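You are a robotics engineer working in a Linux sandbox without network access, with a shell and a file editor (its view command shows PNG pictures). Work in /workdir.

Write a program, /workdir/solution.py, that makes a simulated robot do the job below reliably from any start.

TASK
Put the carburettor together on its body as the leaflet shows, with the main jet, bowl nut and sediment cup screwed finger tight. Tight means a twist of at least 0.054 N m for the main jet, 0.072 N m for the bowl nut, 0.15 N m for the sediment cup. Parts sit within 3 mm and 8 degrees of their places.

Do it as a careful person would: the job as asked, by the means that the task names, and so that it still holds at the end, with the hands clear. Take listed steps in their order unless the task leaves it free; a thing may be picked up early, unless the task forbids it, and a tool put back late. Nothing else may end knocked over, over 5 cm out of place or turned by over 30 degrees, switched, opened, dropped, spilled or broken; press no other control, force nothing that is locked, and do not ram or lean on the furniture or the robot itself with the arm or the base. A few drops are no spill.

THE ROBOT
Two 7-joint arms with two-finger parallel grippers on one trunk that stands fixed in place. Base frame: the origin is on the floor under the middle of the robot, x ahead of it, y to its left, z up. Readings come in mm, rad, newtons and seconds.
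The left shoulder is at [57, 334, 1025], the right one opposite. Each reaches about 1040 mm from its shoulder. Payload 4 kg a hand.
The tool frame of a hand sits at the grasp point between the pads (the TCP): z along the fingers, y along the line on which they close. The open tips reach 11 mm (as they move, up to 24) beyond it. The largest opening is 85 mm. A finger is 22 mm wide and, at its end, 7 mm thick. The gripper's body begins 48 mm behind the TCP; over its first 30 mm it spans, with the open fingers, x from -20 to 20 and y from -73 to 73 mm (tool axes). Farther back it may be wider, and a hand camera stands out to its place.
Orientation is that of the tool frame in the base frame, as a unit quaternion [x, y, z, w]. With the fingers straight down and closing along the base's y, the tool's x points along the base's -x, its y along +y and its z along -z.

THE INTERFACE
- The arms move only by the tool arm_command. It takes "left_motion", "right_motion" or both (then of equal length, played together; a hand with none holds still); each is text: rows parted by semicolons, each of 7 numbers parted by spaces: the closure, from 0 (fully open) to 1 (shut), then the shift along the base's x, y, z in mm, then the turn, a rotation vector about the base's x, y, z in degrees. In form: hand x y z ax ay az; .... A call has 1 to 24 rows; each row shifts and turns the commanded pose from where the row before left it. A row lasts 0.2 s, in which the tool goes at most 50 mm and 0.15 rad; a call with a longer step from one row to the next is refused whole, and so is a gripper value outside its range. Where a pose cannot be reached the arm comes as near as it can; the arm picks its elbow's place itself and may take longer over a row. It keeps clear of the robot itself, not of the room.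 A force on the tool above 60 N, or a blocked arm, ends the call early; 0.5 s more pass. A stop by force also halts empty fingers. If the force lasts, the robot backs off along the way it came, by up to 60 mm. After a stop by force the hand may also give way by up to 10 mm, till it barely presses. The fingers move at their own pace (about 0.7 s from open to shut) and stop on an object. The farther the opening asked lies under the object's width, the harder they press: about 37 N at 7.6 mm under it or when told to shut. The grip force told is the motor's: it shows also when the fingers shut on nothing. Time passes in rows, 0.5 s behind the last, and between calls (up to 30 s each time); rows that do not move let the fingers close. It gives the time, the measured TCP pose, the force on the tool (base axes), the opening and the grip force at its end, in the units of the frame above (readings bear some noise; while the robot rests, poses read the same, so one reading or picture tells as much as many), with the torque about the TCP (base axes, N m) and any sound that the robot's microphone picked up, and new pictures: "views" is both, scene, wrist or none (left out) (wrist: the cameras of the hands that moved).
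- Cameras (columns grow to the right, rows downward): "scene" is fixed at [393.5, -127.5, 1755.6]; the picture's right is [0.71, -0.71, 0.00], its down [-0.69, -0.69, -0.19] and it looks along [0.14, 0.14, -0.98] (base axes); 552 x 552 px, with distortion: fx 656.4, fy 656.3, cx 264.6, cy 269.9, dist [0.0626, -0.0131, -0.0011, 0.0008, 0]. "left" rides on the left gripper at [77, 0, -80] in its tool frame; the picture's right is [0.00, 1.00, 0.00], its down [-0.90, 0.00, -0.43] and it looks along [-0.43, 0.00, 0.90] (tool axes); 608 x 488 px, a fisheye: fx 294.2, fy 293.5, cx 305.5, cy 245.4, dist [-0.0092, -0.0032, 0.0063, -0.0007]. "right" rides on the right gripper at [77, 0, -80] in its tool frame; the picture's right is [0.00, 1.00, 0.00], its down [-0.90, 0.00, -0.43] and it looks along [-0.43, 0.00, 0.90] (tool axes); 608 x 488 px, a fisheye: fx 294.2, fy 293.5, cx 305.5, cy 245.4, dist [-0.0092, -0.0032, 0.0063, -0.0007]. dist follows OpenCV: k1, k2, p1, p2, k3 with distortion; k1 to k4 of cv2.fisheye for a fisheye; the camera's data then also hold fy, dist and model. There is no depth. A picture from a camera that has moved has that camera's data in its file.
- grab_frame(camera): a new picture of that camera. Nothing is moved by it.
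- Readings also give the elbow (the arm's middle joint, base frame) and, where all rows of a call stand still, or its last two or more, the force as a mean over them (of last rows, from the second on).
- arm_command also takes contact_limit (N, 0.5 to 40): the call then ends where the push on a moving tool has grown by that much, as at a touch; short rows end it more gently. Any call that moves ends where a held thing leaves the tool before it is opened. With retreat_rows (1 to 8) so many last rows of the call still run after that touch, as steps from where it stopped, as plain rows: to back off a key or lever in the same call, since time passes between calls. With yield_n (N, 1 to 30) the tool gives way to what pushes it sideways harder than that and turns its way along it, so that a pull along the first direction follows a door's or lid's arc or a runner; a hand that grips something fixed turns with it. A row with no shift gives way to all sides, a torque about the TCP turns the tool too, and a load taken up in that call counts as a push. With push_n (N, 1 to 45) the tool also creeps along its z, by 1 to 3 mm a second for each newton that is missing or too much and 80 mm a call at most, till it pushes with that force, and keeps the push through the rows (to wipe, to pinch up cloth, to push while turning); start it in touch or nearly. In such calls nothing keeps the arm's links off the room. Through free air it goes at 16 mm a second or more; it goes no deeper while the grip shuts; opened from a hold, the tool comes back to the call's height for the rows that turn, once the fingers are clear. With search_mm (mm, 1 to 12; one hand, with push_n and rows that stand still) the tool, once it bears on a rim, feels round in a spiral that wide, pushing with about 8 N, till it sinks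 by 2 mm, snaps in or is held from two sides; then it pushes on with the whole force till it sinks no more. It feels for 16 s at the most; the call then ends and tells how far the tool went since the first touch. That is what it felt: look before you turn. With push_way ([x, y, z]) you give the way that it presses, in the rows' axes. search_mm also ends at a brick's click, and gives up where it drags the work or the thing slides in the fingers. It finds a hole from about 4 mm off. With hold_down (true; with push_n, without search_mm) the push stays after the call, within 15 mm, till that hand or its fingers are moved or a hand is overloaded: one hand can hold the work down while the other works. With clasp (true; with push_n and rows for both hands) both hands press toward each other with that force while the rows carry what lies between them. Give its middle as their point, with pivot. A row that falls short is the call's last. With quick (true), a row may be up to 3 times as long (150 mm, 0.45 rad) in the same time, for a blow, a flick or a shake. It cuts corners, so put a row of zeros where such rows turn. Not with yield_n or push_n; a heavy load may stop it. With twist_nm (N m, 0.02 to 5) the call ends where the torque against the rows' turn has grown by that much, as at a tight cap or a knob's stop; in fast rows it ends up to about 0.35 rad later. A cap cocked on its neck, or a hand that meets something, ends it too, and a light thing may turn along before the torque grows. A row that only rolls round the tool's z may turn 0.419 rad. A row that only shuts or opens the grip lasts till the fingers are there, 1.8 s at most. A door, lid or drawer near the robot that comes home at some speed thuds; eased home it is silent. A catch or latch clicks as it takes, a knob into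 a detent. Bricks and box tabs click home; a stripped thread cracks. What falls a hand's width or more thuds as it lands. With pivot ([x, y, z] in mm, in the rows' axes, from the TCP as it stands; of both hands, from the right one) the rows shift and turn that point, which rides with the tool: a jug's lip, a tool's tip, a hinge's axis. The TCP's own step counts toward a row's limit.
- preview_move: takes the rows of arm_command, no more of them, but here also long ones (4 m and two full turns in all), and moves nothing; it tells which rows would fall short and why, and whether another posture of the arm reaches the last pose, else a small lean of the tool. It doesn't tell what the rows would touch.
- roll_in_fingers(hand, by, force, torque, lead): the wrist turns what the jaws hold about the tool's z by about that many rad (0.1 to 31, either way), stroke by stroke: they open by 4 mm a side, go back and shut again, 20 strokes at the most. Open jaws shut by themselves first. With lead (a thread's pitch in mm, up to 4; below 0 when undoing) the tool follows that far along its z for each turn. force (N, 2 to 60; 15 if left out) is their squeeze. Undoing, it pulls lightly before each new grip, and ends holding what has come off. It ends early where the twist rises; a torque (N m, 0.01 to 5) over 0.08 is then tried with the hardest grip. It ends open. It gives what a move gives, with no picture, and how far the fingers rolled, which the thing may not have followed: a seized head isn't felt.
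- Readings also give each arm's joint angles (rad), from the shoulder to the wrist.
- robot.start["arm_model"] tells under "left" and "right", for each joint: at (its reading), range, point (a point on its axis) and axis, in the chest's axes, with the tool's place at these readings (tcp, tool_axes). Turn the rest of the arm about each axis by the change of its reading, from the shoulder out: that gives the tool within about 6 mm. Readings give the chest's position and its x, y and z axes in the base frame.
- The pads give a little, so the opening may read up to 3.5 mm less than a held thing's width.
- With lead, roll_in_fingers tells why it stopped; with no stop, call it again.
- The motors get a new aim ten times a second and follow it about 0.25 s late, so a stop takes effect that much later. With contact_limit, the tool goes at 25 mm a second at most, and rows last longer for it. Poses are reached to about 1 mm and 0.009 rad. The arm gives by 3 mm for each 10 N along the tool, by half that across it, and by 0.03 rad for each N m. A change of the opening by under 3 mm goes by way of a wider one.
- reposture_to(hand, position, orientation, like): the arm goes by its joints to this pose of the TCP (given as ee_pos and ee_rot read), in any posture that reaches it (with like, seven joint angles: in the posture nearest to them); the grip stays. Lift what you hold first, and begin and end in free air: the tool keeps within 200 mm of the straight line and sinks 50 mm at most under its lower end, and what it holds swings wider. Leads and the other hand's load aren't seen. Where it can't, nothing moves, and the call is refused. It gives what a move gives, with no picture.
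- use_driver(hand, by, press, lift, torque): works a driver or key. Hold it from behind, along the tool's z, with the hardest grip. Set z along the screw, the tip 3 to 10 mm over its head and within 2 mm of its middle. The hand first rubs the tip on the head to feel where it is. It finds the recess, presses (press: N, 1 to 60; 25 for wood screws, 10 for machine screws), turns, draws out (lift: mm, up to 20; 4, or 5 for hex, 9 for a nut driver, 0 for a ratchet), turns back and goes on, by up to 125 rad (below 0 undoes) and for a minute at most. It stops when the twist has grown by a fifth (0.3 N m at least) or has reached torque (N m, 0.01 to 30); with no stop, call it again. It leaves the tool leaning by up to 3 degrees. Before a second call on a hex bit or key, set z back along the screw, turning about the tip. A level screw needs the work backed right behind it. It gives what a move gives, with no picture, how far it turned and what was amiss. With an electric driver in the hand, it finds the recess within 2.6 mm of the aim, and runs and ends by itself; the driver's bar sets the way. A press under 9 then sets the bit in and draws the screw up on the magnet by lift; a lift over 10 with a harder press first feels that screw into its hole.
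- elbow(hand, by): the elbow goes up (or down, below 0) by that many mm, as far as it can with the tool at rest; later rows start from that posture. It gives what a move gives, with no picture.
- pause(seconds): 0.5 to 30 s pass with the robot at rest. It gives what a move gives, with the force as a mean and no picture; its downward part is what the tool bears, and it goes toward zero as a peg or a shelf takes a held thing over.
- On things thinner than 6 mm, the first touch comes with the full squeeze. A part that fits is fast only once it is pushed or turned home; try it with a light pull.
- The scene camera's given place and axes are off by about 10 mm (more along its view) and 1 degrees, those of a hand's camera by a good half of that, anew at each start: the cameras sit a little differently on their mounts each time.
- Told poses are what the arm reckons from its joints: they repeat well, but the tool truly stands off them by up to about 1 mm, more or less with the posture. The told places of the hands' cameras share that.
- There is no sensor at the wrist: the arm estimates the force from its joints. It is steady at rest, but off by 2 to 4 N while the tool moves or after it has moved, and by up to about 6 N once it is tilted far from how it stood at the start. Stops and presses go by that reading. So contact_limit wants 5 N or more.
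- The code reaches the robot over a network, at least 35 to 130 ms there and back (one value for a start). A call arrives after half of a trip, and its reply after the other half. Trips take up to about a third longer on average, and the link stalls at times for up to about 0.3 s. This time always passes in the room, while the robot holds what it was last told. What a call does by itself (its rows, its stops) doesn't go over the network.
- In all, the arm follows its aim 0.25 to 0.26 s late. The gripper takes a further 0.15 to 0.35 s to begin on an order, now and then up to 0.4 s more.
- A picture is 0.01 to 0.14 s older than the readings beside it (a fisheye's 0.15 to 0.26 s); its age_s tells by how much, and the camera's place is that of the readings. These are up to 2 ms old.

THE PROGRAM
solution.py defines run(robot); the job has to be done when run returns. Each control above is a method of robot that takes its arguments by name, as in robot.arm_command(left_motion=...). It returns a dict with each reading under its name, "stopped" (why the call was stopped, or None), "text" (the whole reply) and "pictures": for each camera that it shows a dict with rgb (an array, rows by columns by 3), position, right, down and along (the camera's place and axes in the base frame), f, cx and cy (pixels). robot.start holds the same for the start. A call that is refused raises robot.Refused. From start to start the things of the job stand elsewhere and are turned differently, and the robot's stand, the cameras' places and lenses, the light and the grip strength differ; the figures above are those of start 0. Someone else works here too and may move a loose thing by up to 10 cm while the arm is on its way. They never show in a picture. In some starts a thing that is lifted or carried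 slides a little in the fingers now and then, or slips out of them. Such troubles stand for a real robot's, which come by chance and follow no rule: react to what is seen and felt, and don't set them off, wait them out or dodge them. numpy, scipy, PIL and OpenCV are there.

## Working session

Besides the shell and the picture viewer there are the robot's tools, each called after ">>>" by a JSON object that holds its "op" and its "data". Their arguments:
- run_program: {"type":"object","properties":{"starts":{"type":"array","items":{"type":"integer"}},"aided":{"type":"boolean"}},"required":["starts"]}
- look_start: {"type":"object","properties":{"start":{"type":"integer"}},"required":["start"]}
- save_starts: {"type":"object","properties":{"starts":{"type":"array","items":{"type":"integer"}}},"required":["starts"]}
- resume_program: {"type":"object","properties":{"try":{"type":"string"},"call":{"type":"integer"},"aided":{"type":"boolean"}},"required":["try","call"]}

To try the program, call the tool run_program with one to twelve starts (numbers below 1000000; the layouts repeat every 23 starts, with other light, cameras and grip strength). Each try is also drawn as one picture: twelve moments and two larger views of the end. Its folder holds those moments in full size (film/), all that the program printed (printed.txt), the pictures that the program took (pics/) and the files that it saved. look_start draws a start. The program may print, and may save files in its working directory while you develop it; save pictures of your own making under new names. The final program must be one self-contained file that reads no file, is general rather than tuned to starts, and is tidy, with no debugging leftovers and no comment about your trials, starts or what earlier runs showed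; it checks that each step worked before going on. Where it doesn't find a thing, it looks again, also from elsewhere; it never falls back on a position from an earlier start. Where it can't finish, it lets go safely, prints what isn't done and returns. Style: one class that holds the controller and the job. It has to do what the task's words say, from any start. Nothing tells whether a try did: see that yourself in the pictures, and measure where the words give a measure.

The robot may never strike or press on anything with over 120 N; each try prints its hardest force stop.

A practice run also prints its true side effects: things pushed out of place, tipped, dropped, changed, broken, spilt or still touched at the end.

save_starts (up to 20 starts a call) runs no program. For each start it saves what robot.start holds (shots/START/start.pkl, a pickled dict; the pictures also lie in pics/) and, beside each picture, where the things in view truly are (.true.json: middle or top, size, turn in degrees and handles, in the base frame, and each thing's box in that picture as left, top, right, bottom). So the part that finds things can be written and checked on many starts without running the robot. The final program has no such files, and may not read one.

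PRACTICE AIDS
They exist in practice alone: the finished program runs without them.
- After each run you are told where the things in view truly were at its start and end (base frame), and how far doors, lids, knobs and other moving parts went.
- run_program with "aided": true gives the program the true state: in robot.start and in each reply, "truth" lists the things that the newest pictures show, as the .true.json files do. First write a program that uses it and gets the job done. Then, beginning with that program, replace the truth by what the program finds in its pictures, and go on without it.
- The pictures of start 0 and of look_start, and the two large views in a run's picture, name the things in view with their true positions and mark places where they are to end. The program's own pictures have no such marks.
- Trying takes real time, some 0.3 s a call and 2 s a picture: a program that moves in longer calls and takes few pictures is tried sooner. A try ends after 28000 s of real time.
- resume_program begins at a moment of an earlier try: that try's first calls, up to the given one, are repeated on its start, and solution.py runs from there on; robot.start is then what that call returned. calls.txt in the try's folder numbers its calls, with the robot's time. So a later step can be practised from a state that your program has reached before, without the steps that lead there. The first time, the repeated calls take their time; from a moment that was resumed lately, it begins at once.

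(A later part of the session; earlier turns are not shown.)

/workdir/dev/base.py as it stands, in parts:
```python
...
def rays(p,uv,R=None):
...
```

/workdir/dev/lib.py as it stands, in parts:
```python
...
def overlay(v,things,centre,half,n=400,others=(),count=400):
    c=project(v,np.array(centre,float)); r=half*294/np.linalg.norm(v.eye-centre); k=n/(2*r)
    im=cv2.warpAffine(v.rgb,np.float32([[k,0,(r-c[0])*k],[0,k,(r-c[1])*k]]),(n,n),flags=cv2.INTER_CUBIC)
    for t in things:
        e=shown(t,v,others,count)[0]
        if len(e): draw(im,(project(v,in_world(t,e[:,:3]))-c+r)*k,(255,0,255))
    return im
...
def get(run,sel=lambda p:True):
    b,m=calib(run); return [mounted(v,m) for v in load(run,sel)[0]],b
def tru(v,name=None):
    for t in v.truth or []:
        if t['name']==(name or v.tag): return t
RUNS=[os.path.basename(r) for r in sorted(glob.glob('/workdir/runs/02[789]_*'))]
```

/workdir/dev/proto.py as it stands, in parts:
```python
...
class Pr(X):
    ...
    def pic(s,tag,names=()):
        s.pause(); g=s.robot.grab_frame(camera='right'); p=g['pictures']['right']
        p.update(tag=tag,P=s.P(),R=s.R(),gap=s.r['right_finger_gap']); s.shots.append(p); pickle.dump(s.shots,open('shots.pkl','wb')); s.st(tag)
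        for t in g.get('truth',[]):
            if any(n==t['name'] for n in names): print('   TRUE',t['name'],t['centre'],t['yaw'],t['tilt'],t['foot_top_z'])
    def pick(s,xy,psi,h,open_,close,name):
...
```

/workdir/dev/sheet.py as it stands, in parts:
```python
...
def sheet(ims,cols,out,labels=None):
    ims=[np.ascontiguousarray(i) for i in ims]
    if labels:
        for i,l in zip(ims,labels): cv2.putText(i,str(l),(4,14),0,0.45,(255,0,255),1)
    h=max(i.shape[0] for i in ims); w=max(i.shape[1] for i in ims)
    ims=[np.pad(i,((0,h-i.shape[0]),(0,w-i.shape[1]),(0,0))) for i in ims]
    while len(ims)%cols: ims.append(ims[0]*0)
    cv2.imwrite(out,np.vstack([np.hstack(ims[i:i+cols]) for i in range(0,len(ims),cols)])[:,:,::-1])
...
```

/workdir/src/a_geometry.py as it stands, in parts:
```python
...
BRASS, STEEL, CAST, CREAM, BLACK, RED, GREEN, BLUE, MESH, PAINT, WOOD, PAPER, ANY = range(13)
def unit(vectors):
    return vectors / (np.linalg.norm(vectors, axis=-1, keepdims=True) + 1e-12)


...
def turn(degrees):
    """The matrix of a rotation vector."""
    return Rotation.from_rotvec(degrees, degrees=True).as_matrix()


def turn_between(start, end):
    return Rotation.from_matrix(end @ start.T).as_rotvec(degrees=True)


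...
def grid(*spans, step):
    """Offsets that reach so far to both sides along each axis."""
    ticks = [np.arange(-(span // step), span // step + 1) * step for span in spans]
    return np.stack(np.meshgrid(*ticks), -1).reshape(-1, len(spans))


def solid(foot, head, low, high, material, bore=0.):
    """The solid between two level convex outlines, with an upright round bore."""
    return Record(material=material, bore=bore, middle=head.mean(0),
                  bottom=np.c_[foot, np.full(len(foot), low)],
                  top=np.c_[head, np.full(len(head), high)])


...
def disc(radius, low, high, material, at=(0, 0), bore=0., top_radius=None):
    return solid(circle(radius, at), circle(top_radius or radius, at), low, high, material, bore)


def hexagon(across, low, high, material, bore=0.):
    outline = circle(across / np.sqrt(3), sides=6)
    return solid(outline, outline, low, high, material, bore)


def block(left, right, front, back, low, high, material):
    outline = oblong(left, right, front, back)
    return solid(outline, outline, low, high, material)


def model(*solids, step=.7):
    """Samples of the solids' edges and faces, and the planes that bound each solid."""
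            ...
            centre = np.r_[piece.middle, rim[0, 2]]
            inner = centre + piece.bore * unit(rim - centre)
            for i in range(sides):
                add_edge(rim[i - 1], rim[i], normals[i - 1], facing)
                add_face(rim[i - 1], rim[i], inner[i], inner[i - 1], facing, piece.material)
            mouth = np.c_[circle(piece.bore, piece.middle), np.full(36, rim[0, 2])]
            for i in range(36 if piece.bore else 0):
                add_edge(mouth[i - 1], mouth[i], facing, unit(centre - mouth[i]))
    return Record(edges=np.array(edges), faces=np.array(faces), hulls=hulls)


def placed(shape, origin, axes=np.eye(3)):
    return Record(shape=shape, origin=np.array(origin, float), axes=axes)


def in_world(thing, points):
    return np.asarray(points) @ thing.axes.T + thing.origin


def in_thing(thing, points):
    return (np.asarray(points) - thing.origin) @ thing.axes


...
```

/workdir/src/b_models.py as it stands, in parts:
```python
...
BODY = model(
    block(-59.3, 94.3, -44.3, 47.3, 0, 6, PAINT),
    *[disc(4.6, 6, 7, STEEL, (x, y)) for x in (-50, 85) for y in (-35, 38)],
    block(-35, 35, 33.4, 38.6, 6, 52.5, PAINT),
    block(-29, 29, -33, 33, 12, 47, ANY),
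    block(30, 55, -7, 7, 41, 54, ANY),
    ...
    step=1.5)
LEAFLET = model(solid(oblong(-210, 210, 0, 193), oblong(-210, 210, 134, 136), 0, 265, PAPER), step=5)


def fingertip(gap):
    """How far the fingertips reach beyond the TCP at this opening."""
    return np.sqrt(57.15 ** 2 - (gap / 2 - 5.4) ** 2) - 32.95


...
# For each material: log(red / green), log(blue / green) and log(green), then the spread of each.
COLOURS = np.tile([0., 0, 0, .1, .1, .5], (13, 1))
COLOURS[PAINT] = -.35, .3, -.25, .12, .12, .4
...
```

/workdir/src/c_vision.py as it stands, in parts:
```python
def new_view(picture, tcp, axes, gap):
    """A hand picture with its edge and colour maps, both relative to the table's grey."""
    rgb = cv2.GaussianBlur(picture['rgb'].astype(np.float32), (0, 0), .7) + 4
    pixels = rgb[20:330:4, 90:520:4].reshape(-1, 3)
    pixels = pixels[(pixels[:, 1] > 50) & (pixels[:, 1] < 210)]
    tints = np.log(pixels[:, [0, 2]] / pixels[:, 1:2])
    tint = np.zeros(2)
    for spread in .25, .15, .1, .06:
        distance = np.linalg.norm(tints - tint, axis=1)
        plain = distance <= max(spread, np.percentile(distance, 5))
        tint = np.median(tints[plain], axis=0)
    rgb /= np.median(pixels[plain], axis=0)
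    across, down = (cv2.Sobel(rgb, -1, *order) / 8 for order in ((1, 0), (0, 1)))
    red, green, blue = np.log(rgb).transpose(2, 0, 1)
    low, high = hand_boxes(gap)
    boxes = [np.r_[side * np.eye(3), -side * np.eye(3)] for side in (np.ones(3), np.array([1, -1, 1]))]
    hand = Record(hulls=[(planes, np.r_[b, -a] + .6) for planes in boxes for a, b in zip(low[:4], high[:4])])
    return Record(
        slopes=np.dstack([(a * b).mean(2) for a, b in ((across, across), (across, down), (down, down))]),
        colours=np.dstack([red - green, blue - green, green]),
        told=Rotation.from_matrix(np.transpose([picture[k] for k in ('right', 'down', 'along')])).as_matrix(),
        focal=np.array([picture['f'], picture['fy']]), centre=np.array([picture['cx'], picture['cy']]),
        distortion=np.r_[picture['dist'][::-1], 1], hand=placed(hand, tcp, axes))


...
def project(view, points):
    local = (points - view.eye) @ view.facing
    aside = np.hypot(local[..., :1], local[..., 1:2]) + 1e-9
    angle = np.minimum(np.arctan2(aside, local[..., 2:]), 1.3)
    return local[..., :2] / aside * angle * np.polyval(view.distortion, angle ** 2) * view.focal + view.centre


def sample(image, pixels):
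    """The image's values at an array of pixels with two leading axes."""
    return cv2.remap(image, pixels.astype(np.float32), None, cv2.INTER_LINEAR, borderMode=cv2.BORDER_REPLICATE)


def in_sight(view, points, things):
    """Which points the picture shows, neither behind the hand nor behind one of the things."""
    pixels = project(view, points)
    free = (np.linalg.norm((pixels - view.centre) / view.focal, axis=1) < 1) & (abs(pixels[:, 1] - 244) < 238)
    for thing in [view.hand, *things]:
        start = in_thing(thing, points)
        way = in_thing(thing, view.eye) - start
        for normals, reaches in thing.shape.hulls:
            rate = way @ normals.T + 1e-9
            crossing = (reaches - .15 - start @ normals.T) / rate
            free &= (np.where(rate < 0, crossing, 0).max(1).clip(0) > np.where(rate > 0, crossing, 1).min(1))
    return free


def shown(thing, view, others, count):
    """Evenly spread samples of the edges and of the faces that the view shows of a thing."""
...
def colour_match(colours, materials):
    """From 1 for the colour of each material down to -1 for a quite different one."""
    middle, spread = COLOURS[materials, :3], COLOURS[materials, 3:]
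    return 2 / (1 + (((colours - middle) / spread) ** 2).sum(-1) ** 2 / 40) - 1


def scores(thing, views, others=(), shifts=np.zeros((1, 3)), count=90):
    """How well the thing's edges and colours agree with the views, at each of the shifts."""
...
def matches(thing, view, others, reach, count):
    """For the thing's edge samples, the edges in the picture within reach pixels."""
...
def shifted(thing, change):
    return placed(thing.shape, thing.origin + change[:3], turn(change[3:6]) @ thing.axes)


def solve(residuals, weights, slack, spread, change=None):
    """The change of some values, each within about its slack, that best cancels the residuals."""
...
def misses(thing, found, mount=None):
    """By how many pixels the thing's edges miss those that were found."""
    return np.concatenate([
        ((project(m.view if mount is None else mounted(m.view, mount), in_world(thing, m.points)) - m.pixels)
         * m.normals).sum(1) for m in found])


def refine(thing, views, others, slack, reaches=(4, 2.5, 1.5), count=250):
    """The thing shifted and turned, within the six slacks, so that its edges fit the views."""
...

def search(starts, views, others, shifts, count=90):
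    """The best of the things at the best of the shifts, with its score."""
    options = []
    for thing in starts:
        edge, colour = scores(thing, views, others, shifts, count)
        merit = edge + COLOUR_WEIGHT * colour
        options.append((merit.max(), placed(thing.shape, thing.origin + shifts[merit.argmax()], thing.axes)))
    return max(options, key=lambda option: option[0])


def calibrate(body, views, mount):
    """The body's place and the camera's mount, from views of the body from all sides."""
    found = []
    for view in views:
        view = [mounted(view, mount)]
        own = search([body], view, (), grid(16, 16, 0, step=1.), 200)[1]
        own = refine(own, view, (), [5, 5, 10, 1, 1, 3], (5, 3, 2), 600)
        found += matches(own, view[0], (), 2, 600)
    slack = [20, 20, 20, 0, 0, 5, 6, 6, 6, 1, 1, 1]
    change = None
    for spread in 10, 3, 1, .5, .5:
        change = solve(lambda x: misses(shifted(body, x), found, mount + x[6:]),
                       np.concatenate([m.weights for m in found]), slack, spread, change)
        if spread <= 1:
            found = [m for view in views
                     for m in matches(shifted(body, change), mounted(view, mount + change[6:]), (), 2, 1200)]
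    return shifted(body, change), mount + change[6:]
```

View /workdir/v/a.png

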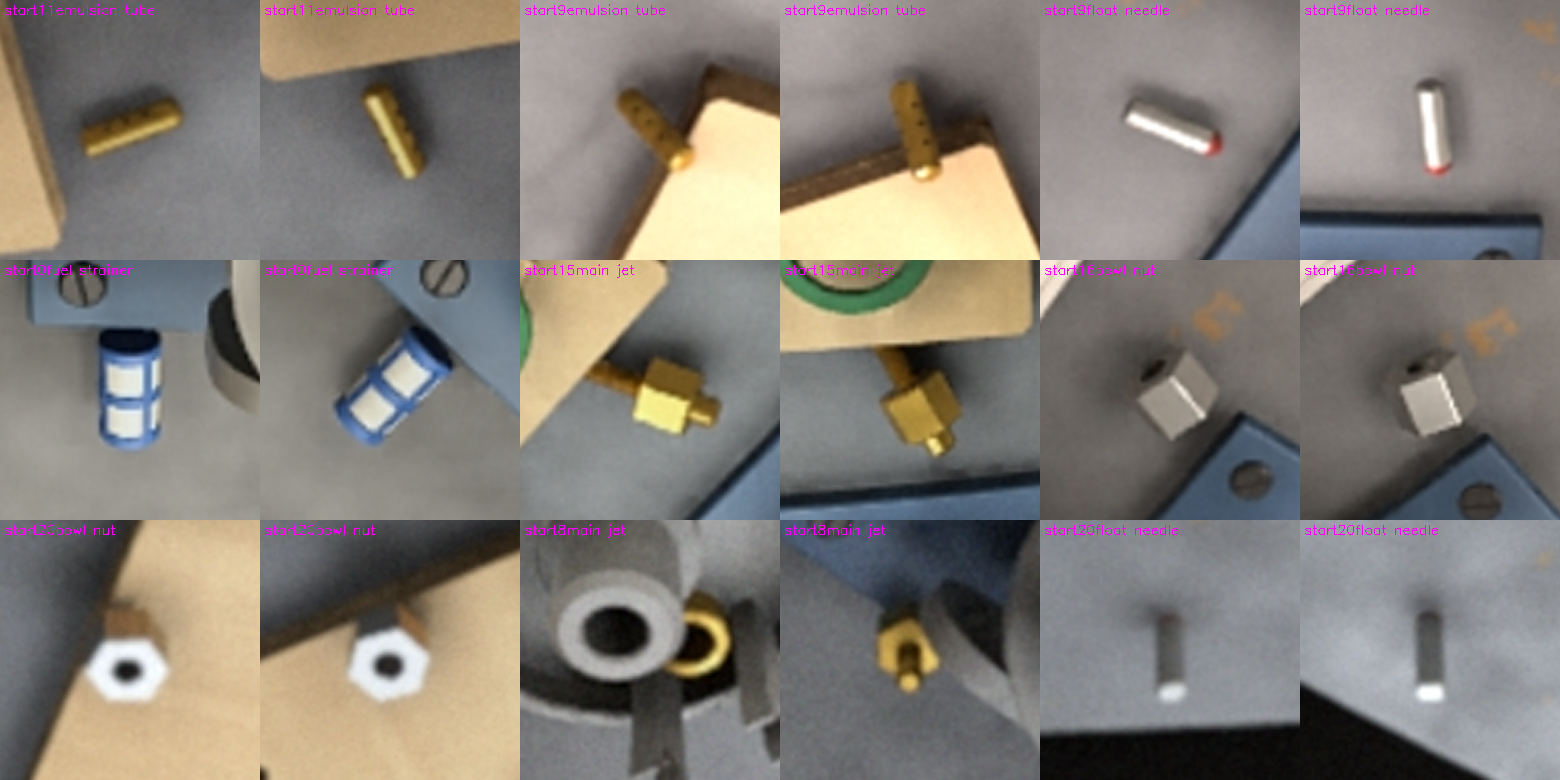

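```bash
cd /workdir; python - <<'E'
s=open('src/b_models.py').read()
a=s.index('\n\ndef fingertip(')
s=s[:a]+'''FLOAT_OUTLINE = np.array([turn(angle * Z)[:2, 0] * 23 for angle in np.linspace(60, 300, 25)])
SHAPES = {
    'jet board': model(block(-85, 85, -55, 55, 0, 12, WOOD), block(-24, -16, 14, 38, 12, 20, WOOD),
                       block(56, 64, 8.5, 43.5, 12, 20, WOOD), disc(2, 12, 20, WOOD, (20, 26)), step=1.5),
    'seal board': model(block(-42, 42, -42, 42, 0, 12, WOOD), block(-20, -12, -34, 34, 12, 18, WOOD),
                        block(12, 20, -34, 34, 12, 18, WOOD), step=1.5),
    'notched rest': model(block(-16, 16, -16, 16, 0, 4, WOOD), block(-6, 6, -6, 6, 4, 15, WOOD)),
    'float bowl': model(disc(29.5, -15, 14, BRASS), disc(29.5, 14, 15, BRASS, bore=3, top_radius=28.5), step=1),
    'float': model(solid(FLOAT_OUTLINE, FLOAT_OUTLINE, -8, 8, CREAM, bore=7.8),
                   block(11.5, 22.5, -4.5, 4.5, 0, 1, STEEL), step=1),
    'bowl seal': model(disc(29.5, -.7, .7, BLACK, bore=26.75), step=1),
    'cup seal': model(disc(13.5, -1, 1, GREEN, bore=10)),
    'fibre washer': model(disc(7.8, -1, 1, RED, bore=3.1)),
    'sediment cup': model(disc(13, -16.5, 7.5, CAST), disc(13, 7.5, 9, CAST, top_radius=11.5),
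                          hexagon(16, 9, 16.5, CAST)),
    'fuel strainer': model(disc(6, -11, -9, BLUE), disc(6, -9, -1.5, MESH), disc(6, -1.5, .5, BLUE),
                           disc(6, .5, 8, MESH), disc(6, 8, 11, BLUE)),
    'main jet': model(disc(2.7, -14, -9, BRASS), hexagon(12, -9, 1, BRASS), disc(2.5, 1, 14, BRASS)),
    'bowl nut': model(hexagon(14, -5.5, 5.5, STEEL, bore=2.7)),
    'emulsion tube': model(disc(3, -10, 8.5, BRASS), disc(3, 8.5, 10, BRASS, top_radius=1.8)),
    'hinge pin': model(disc(1.5, -13, 13, STEEL)),
    'float needle': model(disc(1.1, -10, -7, RED, top_radius=2.8), disc(2.8, -7, 10, STEEL)),
}
'''+s[a:]
open('src/b_models.py','w').write(s)
s=open('src/a_geometry.py').read()
s=s.replace('''def solid(foot, head, low, high, material, bore=0.):
    """The solid between two level convex outlines, with an upright round bore."""
    return Record(material=material, bore=bore, middle=head.mean(0),''','''def solid(foot, head, low, high, material, bore=0., middle=(0, 0)):
    """The solid between two level convex outlines, with an upright round bore at its middle."""
    return Record(material=material, bore=bore, middle=np.array(middle, float),''')
s=s.replace("low, high, material, bore)\n\n\ndef hexagon","low, high, material, bore, at)\n\n\ndef hexagon")
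s=s.replace("    return solid(outline, outline, low, high, material)\n","    return solid(outline, outline, low, high, material, middle=outline.mean(0))\n")
open('src/a_geometry.py','w').write(s)
s=open('src/b_models.py').read()
s=s.replace("0, 265, PAPER), step=5)","0, 265, PAPER, middle=(0, 135)), step=5)")
open('src/b_models.py','w').write(s)
E
cat >> dev/lib.py <<'E'
def truthing(t):
    n=t['name']; c=np.array(t['centre'],float); R=turn(t['yaw']*Z)
    if n=='float': R=turn((t['yaw']-90)*Z)
    if n=='hinge pin': R=R@turn(90*Y)
    if n=='carburettor leaflet': return placed(LEAFLET,np.r_[c[:2],740]-R@[0,96,0],R)
    if 'board' in n or 'rest' in n: c[2]=740
    return placed(SHAPES[n],c,R)
def alltruth(V):
    T={}
    for v in V:
        for t in v.truth or []: T.setdefault(t['name'],t)
    return T
E
cat > dev/t2.py <<'E'
from lib import *
C={}; ims=[]; E={}
for run in RUNS:
    V,b=get(run); T=alltruth(V); S=[v for v in V if v.tag in('body','survey')]
    for n in SHAPES:
        W=[v for v in V if v.tag==n]; t=(tru(W[0]) or tru(W[1])) if W else T.get(n)
        if not t or t['tilt']>3: continue
        if not W: W=[v for v in V if v.tag=={'jet board':'cup seal','seal board':'bowl seal','notched rest':'hinge pin'}[n]]
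        a=truthing(t); f=refine(a,W,[b],[1,1,1,0,0,5]); E.setdefault(n,[]).append(np.r_[f.origin-a.origin,turn_between(a.axes,f.axes)[2],scores(f,W,[b])[0]])
        if run=='028_start16' or (run=='028_start9' and n=='bowl nut'): ims+= [overlay(v,[f],f.origin,1.25*abs(f.shape.faces[:,:3]).max()+3,300,count=200) for v in W[-1:]]
        for v in W+S:
            fa=shown(f,v,[b],60)[1]
            if len(fa)>30:
                c=sample(v.colours,project(v,in_world(f,fa[:,:3]))[None])[0]
                for m in set(fa[:,6]): C.setdefault((int(m),n),[]).append(c[fa[:,6]==m])
    L=truthing(T['carburettor leaflet'])
    for f,n in ((b,'body'),(L,'leaf')):
      for v in S:
        fa=shown(f,v,[b],200)[1]
        if len(fa)>30:
            c=sample(v.colours,project(v,in_world(f,fa[:,:3]))[None])[0]
            for m in set(fa[:,6]): C.setdefault((int(m),n),[]).append(c[fa[:,6]==m])
    if run=='028_start16': ims+=[overlay(V[1],[L],L.origin+[0,0,50],300,300)]
for k in sorted(C):
    c=np.vstack(C[k]); q=np.percentile(c,[16,50,84],axis=0); print(k,q[1],(q[2]-q[0])/2)
for n in E: e=np.array(E[n]); print(n,len(e),e.mean(0),e.std(0),'min %.2f'%e[:,4].min())
sheet(ims,6,'v/a.png')
E
python dev/t2.py
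```

```text
(0, 'body') [ 0.18 -0.55 -0.43] [0.06 0.22 0.39]
(0, 'emulsion tube') [ 0.16 -0.42 -0.48] [0.07 0.25 0.34]
(0, 'float bowl') [ 0.1  -0.46 -0.02] [0.06 0.2  0.52]
(0, 'main jet') [ 0.19 -0.62 -0.25] [0.08 0.28 0.45]
(1, 'body') [-0.03  0.04 -0.57] [0.07 0.08 0.28]
(1, 'bowl nut') [ 0.01 -0.02 -0.12] [0.02 0.03 0.49]
(1, 'float') [ 0.   -0.02  0.4 ] [0.03 0.04 0.4 ]
(1, 'float needle') [ 0.01 -0.02 -0.27] [0.01 0.02 0.33]
(2, 'body') [ 0.01 -0.03 -0.03] [0.01 0.02 0.31]
(2, 'sediment cup') [ 0.02 -0.04 -0.27] [0.02 0.02 0.51]
(3, 'float') [ 0.02 -0.1   0.51] [0.04 0.05 0.41]
(4, 'bowl seal') [ 0.13 -0.2  -0.68] [0.04 0.09 0.23]
(5, 'fibre washer') [ 0.65 -0.26 -0.3 ] [0.11 0.06 0.18]
(5, 'float needle') [ 0.07 -0.01 -0.39] [0.05 0.01 0.16]
(6, 'cup seal') [-0.3  -0.41  0.02] [0.14 0.04 0.19]
(7, 'fuel strainer') [-0.18  0.27 -0.22] [0.13 0.13 0.24]
(8, 'fuel strainer') [-0.04  0.09 -0.33] [0.03 0.06 0.32]
(9, 'body') [-0.21  0.21 -0.36] [0.06 0.04 0.33]
(10, 'jet board') [ 0.17 -0.32  0.34] [0.02 0.04 0.17]
(10, 'notched rest') [ 0.16 -0.29  0.16] [0.04 0.08 0.29]
(10, 'seal board') [ 0.16 -0.29  0.23] [0.03 0.05 0.39]
(11, 'leaf') [ 0.01 -0.03  0.47] [0.04 0.04 0.27]
jet board 8 [ 0.17  0.01  0.04 -0.05  0.46] [0.49 0.48 0.52 0.31 0.01] min 0.44
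seal board 8 [ 0.11 -0.31 -1.74 -0.11  0.44] [0.26 0.36 0.42 0.24 0.01] min 0.43
notched rest 8 [-0.12 -0.03  0.34  0.1   0.4 ] [0.56 0.35 0.31 0.21 0.03] min 0.34
float bowl 8 [ 0.08  0.15 -1.8   0.31  0.39] [0.66 0.71 0.51 1.73 0.09] min 0.17
float 8 [-0.37 -0.27 -0.78  0.37  0.41] [0.37 0.31 0.57 1.74 0.02] min 0.38
bowl seal 8 [ 0.2  -0.37  0.19 -0.18  0.48] [0.27 0.52 0.32 0.21 0.02] min 0.45
cup seal 8 [ 0.28 -0.03  0.35  0.07  0.42] [0.59 0.47 0.42 0.83 0.01] min 0.40
fibre washer 8 [ 0.24  0.07  0.14 -0.23  0.37] [0.43 0.64 0.38 0.26 0.01] min 0.35
sediment cup 8 [ 0.07 -0.05 -0.05 -0.1   0.33] [0.46 0.43 0.43 1.28 0.03] min 0.30
fuel strainer 7 [ 0.15 -0.07  0.1  -0.1   0.21] [0.38 0.59 0.28 0.22 0.06] min 0.07
main jet 7 [-0.04 -0.11  0.32  0.08  0.25] [0.28 0.52 0.33 1.16 0.03] min 0.19
bowl nut 7 [ 0.16  0.4   0.25 -0.    0.31] [0.46 0.73 0.48 0.72 0.02] min 0.27
emulsion tube 6 [ 0.16  0.09  0.69 -0.65  0.3 ] [0.74 0.43 0.27 3.83 0.02] min 0.27
float needle 7 [ 0.36  0.12 -0.79 -0.18  0.26] [0.25 0.25 0.51 0.75 0.05] min 0.17
```

View /workdir/v/a.png

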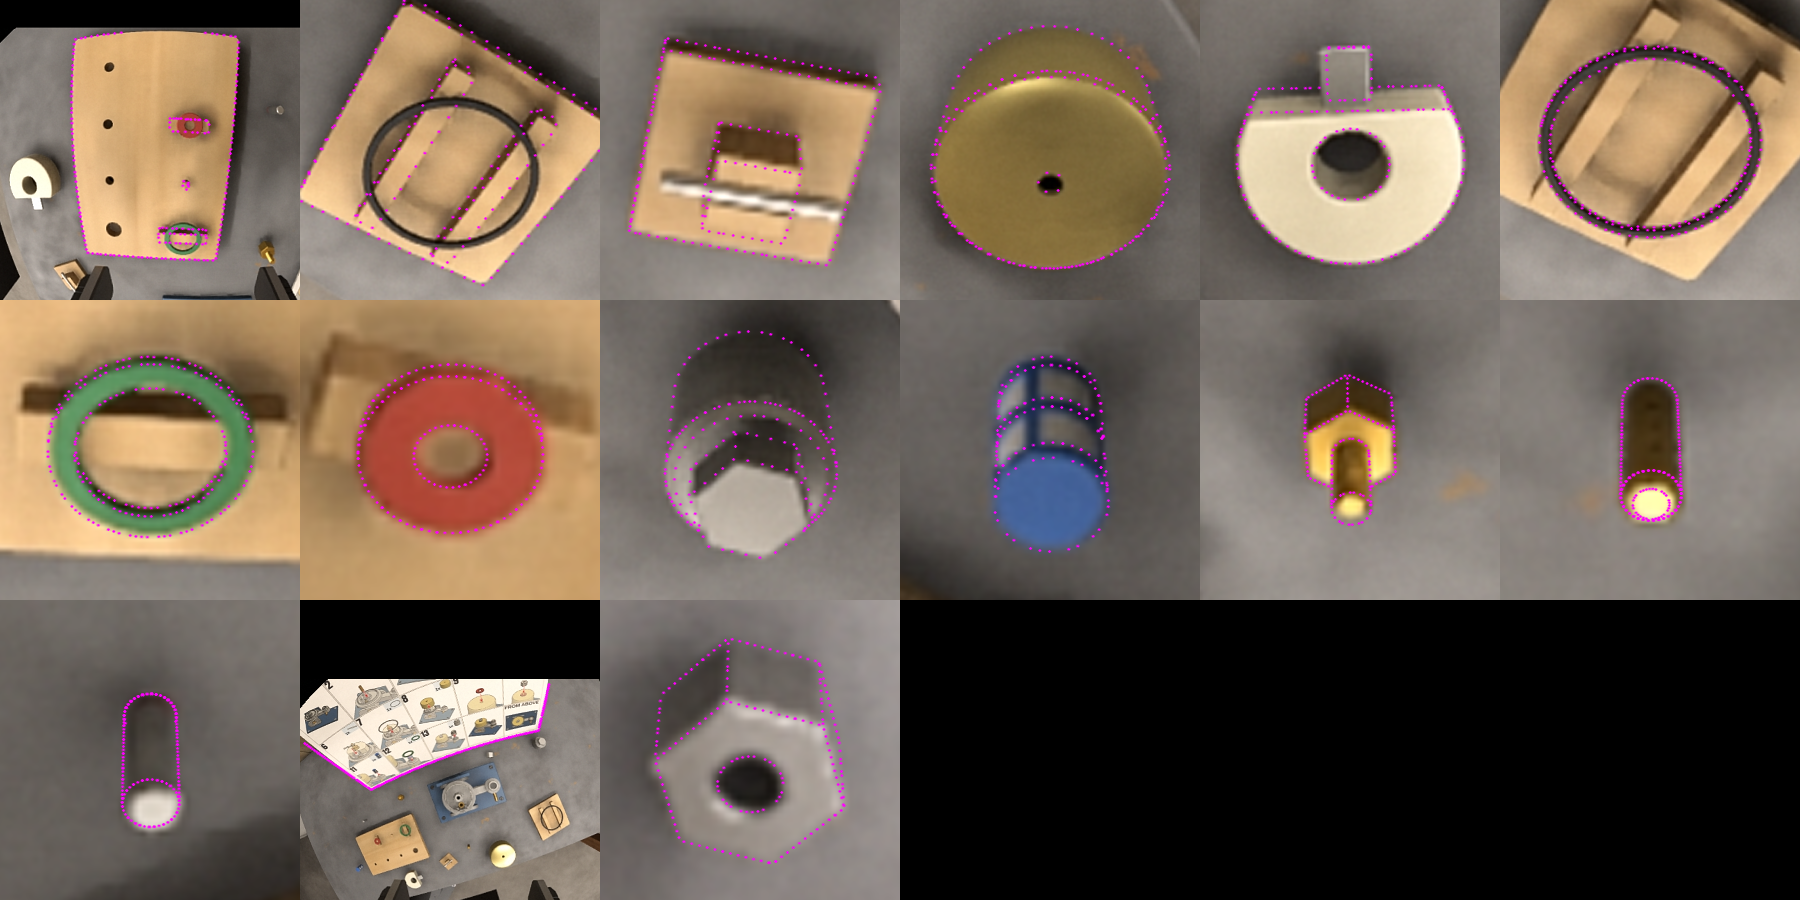

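```bash
cd /workdir; cat > dev/dims2.py <<'E'
from lib import *
D={r:get(r) for r in RUNS if r!='027_start8'}
ZC={'bowl seal':19.35,'cup seal':21,'fibre washer':21,'sediment cup':16.5,'bowl nut':5.5,'main jet':14,'fuel strainer':11,'emulsion tube':10,'float needle':10,'float':8,'float bowl':15,'jet board':0,'seal board':0,'notched rest':0,'hinge pin':15}
for n in sys.argv[1:] or SHAPES:
    M=SHAPES[n]; K=[];B=[]
    for p in M.edges:
        nn=p[6:9] if abs(p[8])<.99 else p[9:12]; nn=unit(nn*[1,1,0])
        if abs(p[5])>.5: K.append(('side',round(float(np.hypot(*p[:2])),0)) if 'board' not in n else None); B.append(unit(p[:3]*[1,1,0])); continue
        d=float(nn@p[:3]); 
        if d<0: nn=-nn; d=-d
        K.append((round(d,1) if d>0 else 0,round(float(p[2]),1))); B.append(nn)
    B=np.array(B); idx={tuple(p[:3].round(4)):i for i,p in enumerate(M.edges)}
    names=sorted({k for k in K if k},key=str); G=np.array([names.index(k) if k else -1 for k in K]); ng=len(names)
    H=np.zeros((2*ng+3*len(D),)*2); g=np.zeros(len(H)); W=np.zeros(ng); N=np.zeros(ng)
    for j,(V,b) in enumerate(D.values()):
        tag={'jet board':'cup seal','seal board':'bowl seal','notched rest':'hinge pin'}.get(n,n); Wv=[v for v in V if v.tag==tag]; t=tru(Wv[0],n) or tru(Wv[1],n)
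        if not t or (t['tilt']>3 and n!='hinge pin') or abs(t['foot_top_z'][0]-740)in(6,12): continue
        a=truthing(t); a.origin[2]=(b.origin[2]+740)/2+ZC[n]; Wv+=[v for v in V if v.tag in('body','survey') and np.linalg.norm(v.eye-a.origin)<260]
        a=refine(a,Wv,[b],[1,1,0,0,0,5])
        for v in Wv:
          for f in matches(a,v,[b],3,500):
            I=np.array([idx[tuple(p.round(4))] for p in f.points]); r=misses(a,[f]); J=np.zeros((len(r),len(H)))
            for k,c in enumerate([0,1,5]):
                x=np.zeros(6); x[c]=1e-3; J[:,2*ng+3*j+k]=(misses(shifted(a,x),[f])-r)*1e3
            for k,d in enumerate((B[I],Z)):
                f2=Record(**{**vars(f),'points':f.points+1e-3*d}); J[np.arange(len(r)),2*G[I].clip(0)+k]=(misses(a,[f2])-r)*1e3
            w=f.weights/(1+(r/1.5)**2)*(G[I]>=0); H+=(J.T*w)@J; g+=J.T@(w*r)
            np.add.at(W,G[I],f.weights*(G[I]>=0)); np.add.at(N,G[I],G[I]>=0)
    x=-np.linalg.solve(H+np.diag(np.r_[np.tile([4,4.],ng),np.ones(3*len(D))]),g)
    print(n+':',' | '.join('%s w%.2f %+.2f %+.2f'%(k,W[i]/N[i],x[2*i],x[2*i+1]) for i,k in enumerate(names) if N[i]>N.sum()*.025))
E
python dev/dims2.py
```

```text
jet board: (16.0, 20.0) w0.11 +0.10 -0.48 | (24.0, 20.0) w0.10 -0.20 -0.02 | (55.0, 0.0) w0.43 -0.50 -0.59 | (55.0, 12.0) w0.62 -0.02 +0.14 | (56.0, 12.0) w0.22 +0.32 -0.52 | (56.0, 20.0) w0.29 +0.11 -0.27 | (64.0, 20.0) w0.24 -0.06 -0.25 | (85.0, 0.0) w0.57 -0.25 -0.16 | (85.0, 12.0) w0.59 -0.03 +0.04
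seal board: (12.0, 12.0) w0.45 +0.54 -2.31 | (12.0, 18.0) w0.40 +0.14 -0.20 | (20.0, 12.0) w0.38 -0.50 -2.05 | (20.0, 18.0) w0.37 -0.08 -0.14 | (34.0, 18.0) w0.36 -0.07 +0.36 | (42.0, 0.0) w0.45 -0.48 -1.12 | (42.0, 12.0) w0.58 +0.01 -1.85
notched rest: ('side', 8.0) w0.17 -0.10 -0.00 | (16.0, 0.0) w0.51 -0.41 -0.01 | (16.0, 4.0) w0.52 -0.13 +0.60 | (6.0, 15.0) w0.29 +0.05 -0.20 | (6.0, 4.0) w0.29 -0.28 +0.43
float bowl: ('side', 30.0) w0.37 -0.44 +0.00 | (28.4, 15.0) w0.48 -0.26 -0.72 | (29.4, -15.0) w0.39 -0.34 -0.30 | (29.4, 14.0) w0.43 -0.96 -0.21 | (3.0, 15.0) w0.27 -0.20 +0.24
float: ('side', 23.0) w0.28 -0.22 +0.00 | (11.5, -8.0) w0.35 -0.54 +0.51 | (11.5, 8.0) w0.47 -0.39 -0.35 | (22.5, 1.0) w0.44 +0.78 +0.98 | (22.9, -8.0) w0.33 -0.33 +0.29 | (22.9, 8.0) w0.50 -0.16 -0.33 | (4.5, 0.0) w0.42 +0.17 +1.36 | (4.5, 1.0) w0.44 +0.43 +1.31 | (7.7, 8.0) w0.44 -0.10 -0.22
bowl seal: (26.4, -0.7) w0.43 -0.03 +0.12 | (26.4, 0.7) w0.43 -0.15 -0.68 | (26.5, -0.7) w0.48 +0.03 +0.10 | (26.5, 0.7) w0.48 -0.10 -0.71 | (26.6, -0.7) w0.46 +0.05 +0.07 | (26.6, 0.7) w0.47 -0.10 -0.68 | (26.7, -0.7) w0.43 -0.00 +0.07 | (26.7, 0.7) w0.43 -0.14 -0.70 | (29.4, -0.7) w0.46 +0.12 +0.01 | (29.4, 0.7) w0.48 +0.26 -0.34
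cup seal: (10.0, -1.0) w0.42 -0.15 +0.29 | (10.0, 1.0) w0.42 -0.14 +0.29 | (13.4, -1.0) w0.43 +0.02 +0.34 | (13.4, 1.0) w0.47 +0.06 -0.08 | (9.9, -1.0) w0.41 -0.17 +0.29 | (9.9, 1.0) w0.42 -0.12 +0.31
fibre washer: (3.1, 1.0) w0.33 -0.00 +0.36 | (7.8, -1.0) w0.40 +0.08 +0.74 | (7.8, 1.0) w0.44 +0.03 +0.07
sediment cup: ('side', 13.0) w0.28 -0.14 +0.00 | ('side', 9.0) w0.22 -0.21 -0.00 | (11.5, 9.0) w0.41 +0.36 +0.13 | (13.0, -16.5) w0.30 -0.11 +0.11 | (13.0, 7.5) w0.43 -0.09 -0.71 | (8.0, 16.5) w0.44 -0.39 +0.02 | (8.0, 9.0) w0.35 -0.35 -0.52
fuel strainer: ('side', 6.0) w0.26 -0.06 +0.00 | (6.0, -1.5) w0.21 -0.04 +0.38 | (6.0, -11.0) w0.34 +0.00 +0.20 | (6.0, -9.0) w0.31 -0.04 -1.11 | (6.0, 0.5) w0.21 -0.17 +0.28 | (6.0, 11.0) w0.44 -0.21 +0.06 | (6.0, 8.0) w0.27 -0.35 +0.53
main jet: ('side', 2.0) w0.27 -0.19 -0.00 | ('side', 7.0) w0.20 -0.06 +0.00 | (2.5, 1.0) w0.23 -0.27 +0.22 | (2.5, 14.0) w0.17 -0.67 +0.12 | (6.0, -9.0) w0.29 -0.46 -0.44 | (6.0, 1.0) w0.30 -0.21 -0.05
bowl nut: ('side', 8.0) w0.21 -0.02 +0.00 | (2.7, 5.5) w0.25 -0.03 +0.03 | (7.0, -5.5) w0.30 -0.18 -0.23 | (7.0, 5.5) w0.41 -0.01 -0.09
emulsion tube: ('side', 3.0) w0.41 -0.12 +0.24 | (1.8, 10.0) w0.24 +0.35 +0.21 | (3.0, -10.0) w0.35 -0.26 +0.93 | (3.0, 8.5) w0.20 -0.34 +0.89
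hinge pin: ('side', 1.0) w0.46 -0.12 +0.00 | ('side', 2.0) w0.43 -0.20 -0.00 | (1.5, -13.0) w0.13 -0.48 -0.37 | (1.5, 13.0) w0.13 -0.65 +0.35
float needle: ('side', 3.0) w0.31 -0.13 -0.63 | (2.8, -7.0) w0.25 -0.06 -1.19 | (2.8, 10.0) w0.24 -0.32 -0.10
```

```bash
cd /workdir; python - <<'E'
s=open('src/b_models.py').read()
a=s.index('FLOAT_OUTLINE'); b=s.index('\n\ndef fingertip(')
s=s[:a]+'''FLOAT_OUTLINE = np.array([turn(angle * Z)[:2, 0] * 22.8 for angle in np.linspace(61, 299, 25)])
BOARDS = {
    'jet board': model(block(-85, 85, -55, 55, 0, 12, WOOD), block(-24, -16, 14, 38, 12, 20, WOOD),
                       block(56, 64, 8.5, 43.5, 12, 20, WOOD), disc(2, 12, 20, WOOD, (20, 26)), step=1.5),
    'seal board': model(block(-42, 42, -42, 42, 0, 10, WOOD), block(-20, -12, -34, 34, 10, 18, WOOD),
                        block(12, 20, -34, 34, 10, 18, WOOD), step=1.5),
    'notched rest': model(block(-16, 16, -16, 16, 0, 4.6, WOOD), block(-6, 6, -6, 6, 4.6, 15, WOOD))}
SHAPES = {
    'float bowl': model(disc(29.2, -15, 13.3, BRASS), disc(29.2, 13.3, 14.6, BRASS, bore=3, top_radius=28), step=1),
    'float': model(solid(FLOAT_OUTLINE, FLOAT_OUTLINE, -7.8, 7.8, CREAM, bore=7.7),
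                   block(11, 23.2, -4.8, 4.8, 1.3, 2.2, STEEL), step=1),
    'bowl seal': model(disc(29.6, -.4, .4, BLACK, bore=26.7), step=1),
    'cup seal': model(disc(13.5, -.8, 1, GREEN, bore=9.9)),
    'fibre washer': model(disc(7.8, -.6, 1, RED, bore=3.1)),
    'sediment cup': model(disc(12.9, -16.5, 7, CAST), disc(12.9, 7, 9, CAST, top_radius=11.8),
                          hexagon(15.4, 9, 16.5, CAST)),
    'fuel strainer': model(disc(5.9, -11, -9.8, BLUE, bore=3.5), disc(5.9, -9.8, -1.1, MESH), disc(5.9, -1.1, .8, BLUE),
                           disc(5.9, .8, 8.6, MESH), disc(5.9, 8.6, 11, BLUE)),
    'main jet': model(disc(2.6, -14, -9, BRASS), hexagon(11.7, -9, 1, BRASS), disc(2.3, 1, 13.8, BRASS)),
    'bowl nut': model(hexagon(14, -5.5, 5.5, STEEL, bore=2.7)),
    'emulsion tube': model(disc(2.9, -9.6, 9.2, BRASS), disc(2.9, 9.2, 10, BRASS, top_radius=2.1)),
    'hinge pin': model(disc(1.4, -13, 13, STEEL)),
    'float needle': model(disc(1.1, -10, -8, RED, top_radius=2.7), disc(2.7, -8, 9.7, STEEL))}
'''+s[b:]
a=s.index('COLOURS = ')
s=s[:a]+'''COLOURS = np.array([[.15, -.55, -.2, .09, .2, .6],
                    [.01, -.02, -.1, .04, .05, .8],
                    [.01, -.03, -.1, .03, .04, .6],
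                    [.02, -.12, .5, .04, .06, .35],
                    [.06, -.1, -1., .1, .14, .35],
                    [.62, -.2, -.35, .2, .13, .4],
                    [-.35, -.38, -.1, .18, .12, .4],
                    [-.25, .33, -.2, .15, .14, .45],
                    [-.05, .1, -.1, .07, .11, .55],
                    [-.21, .21, -.35, .07, .06, .45],
                    [.17, -.31, .25, .045, .07, .4],
                    [.01, -.03, .55, .05, .06, .25]], np.float32)
FAINT, COLOUR_WEIGHT = .025, .25
'''
open('src/b_models.py','w').write(s)
s=open('src/a_geometry.py').read()
s=s.replace('''    return Record(edges=np.array(edges), faces=np.array(faces), hulls=hulls)''','''    edges = np.array(edges)
    return Record(edges=edges, faces=np.array(faces), hulls=hulls, radius=np.linalg.norm(edges[:, :3], axis=1).max())''')
open('src/a_geometry.py','w').write(s)
s=open('src/c_vision.py').read()
s=s.replace("zip(low[:4], high[:4])])","zip(low[:4], high[:4])],\n                  radius=110)")
s=s.replace('''        way = in_thing(thing, view.eye) - start
''','''        way = in_thing(thing, view.eye) - start
        nearest = start + way * (-(start * way).sum(1) / (way * way).sum(1)).clip(0, 1)[:, None]
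        if not (np.linalg.norm(nearest, axis=1) < thing.shape.radius).any():
            continue
''')
a=s.index('def search('); b=s.index('def calibrate(')
s=s[:a]+'''def merit(thing, views, others=(), shifts=np.zeros((1, 3)), count=200):
    return np.array([1, COLOUR_WEIGHT]) @ scores(thing, views, others, shifts, count)


def search(starts, views, others, span, slack, keep=3):
    """The best fit to the views, and its merit, from any of the starts shifted level by up to span."""
    step = span / 6
    shifts = grid(span, span, 0, step=step)
    options = []
    for thing in starts:
        merits = merit(thing, views, others, shifts, 60)
        options.append((merits.max(), placed(thing.shape, thing.origin + shifts[merits.argmax()], thing.axes)))
    pixels = step * max(view.focal[0] / np.linalg.norm(view.eye - starts[0].origin) for view in views)
    reaches = np.geomspace(max(3, 2 * pixels), 1.5, 3 + int(pixels > 3))
    fits = [refine(thing, views, others, slack, reaches, 150)
            for _, thing in sorted(options, key=lambda option: -option[0])[:keep]]
    return max(((merit(thing, views, others)[0], thing) for thing in fits), key=lambda option: option[0])


def spots(shape, views, height, others, count):
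    """The likeliest places, at this height, for a thing of this shape's colours and size."""
    areas = np.bincount(shape.faces[:, 6].astype(int), shape.faces[:, 7], ANY + 1)[:ANY]
    size = np.sqrt(areas.sum() / 6)
    found = []
    for view in views:
        blur = max(2.5, .35 * size * view.focal[0] / (view.eye[2] - height))
        evidence = np.max([colour_match(view.colours, m) for m in np.flatnonzero(areas > .15 * areas.sum())], 0).clip(0)
        if size < 30:
            slopes = view.slopes * (evidence / (view.slopes[..., 0] + view.slopes[..., 2] + 2 * FAINT ** 2))[..., None]
            xx, xy, yy = cv2.GaussianBlur(slopes, (0, 0), blur).transpose(2, 0, 1)
            evidence = xx + yy - np.hypot(xx - yy, 2 * xy)
        else:
            evidence = cv2.GaussianBlur(evidence, (0, 0), blur)
        rows, columns = np.nonzero((evidence == cv2.dilate(evidence, np.ones((7, 7)))) & (evidence > .03))
        sights = rays(view, np.c_[columns, rows])
        points = view.eye + sights * ((height - view.eye[2]) / np.minimum(sights[:, 2:], -.01))
        free = in_sight(view, points, others) & (sights[:, 2] < -.45)
        found += zip(evidence[rows, columns][free], points[free])
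    if not found:
        return []
    strengths, points = map(np.array, zip(*found))
    near = np.linalg.norm(points[:, None] - points, axis=2) < 6 + size / 3
    best = []
    while len(best) < count and strengths.any():
        group = near[(near @ strengths).argmax()] * strengths
        best.append(group @ points / group.sum())
        strengths = strengths * (np.linalg.norm(points - best[-1], axis=1) > 8 + size / 2) * (group == 0)
    return best


'''+s[b:]
s=s.replace('''def sample(''','''def rays(view, pixels):
    plane = (pixels - view.centre) / view.focal
    bent = np.linalg.norm(plane, axis=1, keepdims=True) + 1e-9
    angle = bent / np.polyval(view.distortion, bent ** 2)
    return np.c_[plane / bent * np.sin(angle), np.cos(angle)] @ view.facing.T


def sample(''')
s=s.replace('''        own = search([body], view, (), grid(16, 16, 0, step=1.), 200)[1]
''','''        shifts = grid(16, 16, 0, step=1.)
        own = placed(BODY, body.origin + shifts[merit(body, view, (), shifts).argmax()], body.axes)
''')
open('src/c_vision.py','w').write(s)
E
sed -i 's/    return placed(SHAPES\[n\],c,R)/    return placed({**SHAPES,**BOARDS}[n],c,R)/' dev/lib.py; rm runs/*/cal.pkl
cat > dev/t2.py <<'E'
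from lib import *
for run in RUNS:
    V,b=get(run); T=alltruth(V); S=[v for v in V if v.tag in('body','survey')]; L=truthing(T['carburettor leaflet']); out=[]; t0=time.time()
    for n,sh in {**BOARDS,**SHAPES}.items():
        h={'bowl seal':19,'cup seal':21,'fibre washer':21,'hinge pin':15}.get(n,10); P=np.array(spots(sh,S,740+h,[b,L],40))
        q=in_thing(b,P); P=P[(abs(q[:,0]-17)<485)&(q[:,1]>-215)&(q[:,1]<265)]
        d=np.linalg.norm((P-T[n]['centre'])[:,:2],axis=1); out.append('%d/%.0f'%(d.argmin(),d.min()))
    print(run,' '.join('%6s'%o for o in out),'%.0fs'%(time.time()-t0))
print(list(BOARDS),list(SHAPES))
E
python dev/t2.py
```

```text
027_start1    0/9    0/3   2/10    2/6    3/4  13/24    0/7    0/0    0/4    0/2   21/2    0/2   11/3  10/13    4/4 7s
027_start8   0/16    1/3    1/5    3/6    0/3   9/25    0/8    0/1    0/6    0/3    4/2    3/2   11/7  29/23    4/8 10s
028_start0   1/14    0/5    3/7    1/9  6/148  34/28    1/9    0/1    0/1    0/9    4/1    0/5   24/6  24/13    3/3 5s
028_start11    0/6    1/2   3/10   2/13    1/4  16/28    1/7    0/1    0/3    0/1    3/2    0/2   16/9  18/16    4/5 7s
028_start15    0/2    1/7    2/5    4/4    1/1   4/25    0/7    0/1    0/3    0/1    4/1    3/2   10/3  26/35    0/1 7s
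028_start16    0/5    1/7    2/6    2/9    0/2  30/25    0/8    0/1   0/10    6/0    6/2    0/1   14/4  17/12    5/5 7s
028_start20    0/6    1/4    0/3    0/7    0/5  14/30    0/8    0/0    3/3    0/3    1/3  20/50   21/6  11/13    3/6 8s
028_start9    0/9    1/4   6/10   4/10    0/5  12/26    1/8    0/3    0/4    1/0    5/2    0/3   13/2  24/59   12/8 6s
['jet board', 'seal board', 'notched rest'] ['float bowl', 'float', 'bowl seal', 'cup seal', 'fibre washer', 'sediment cup', 'fuel strainer', 'main jet', 'bowl nut', 'emulsion tube', 'hinge pin', 'float needle']
```

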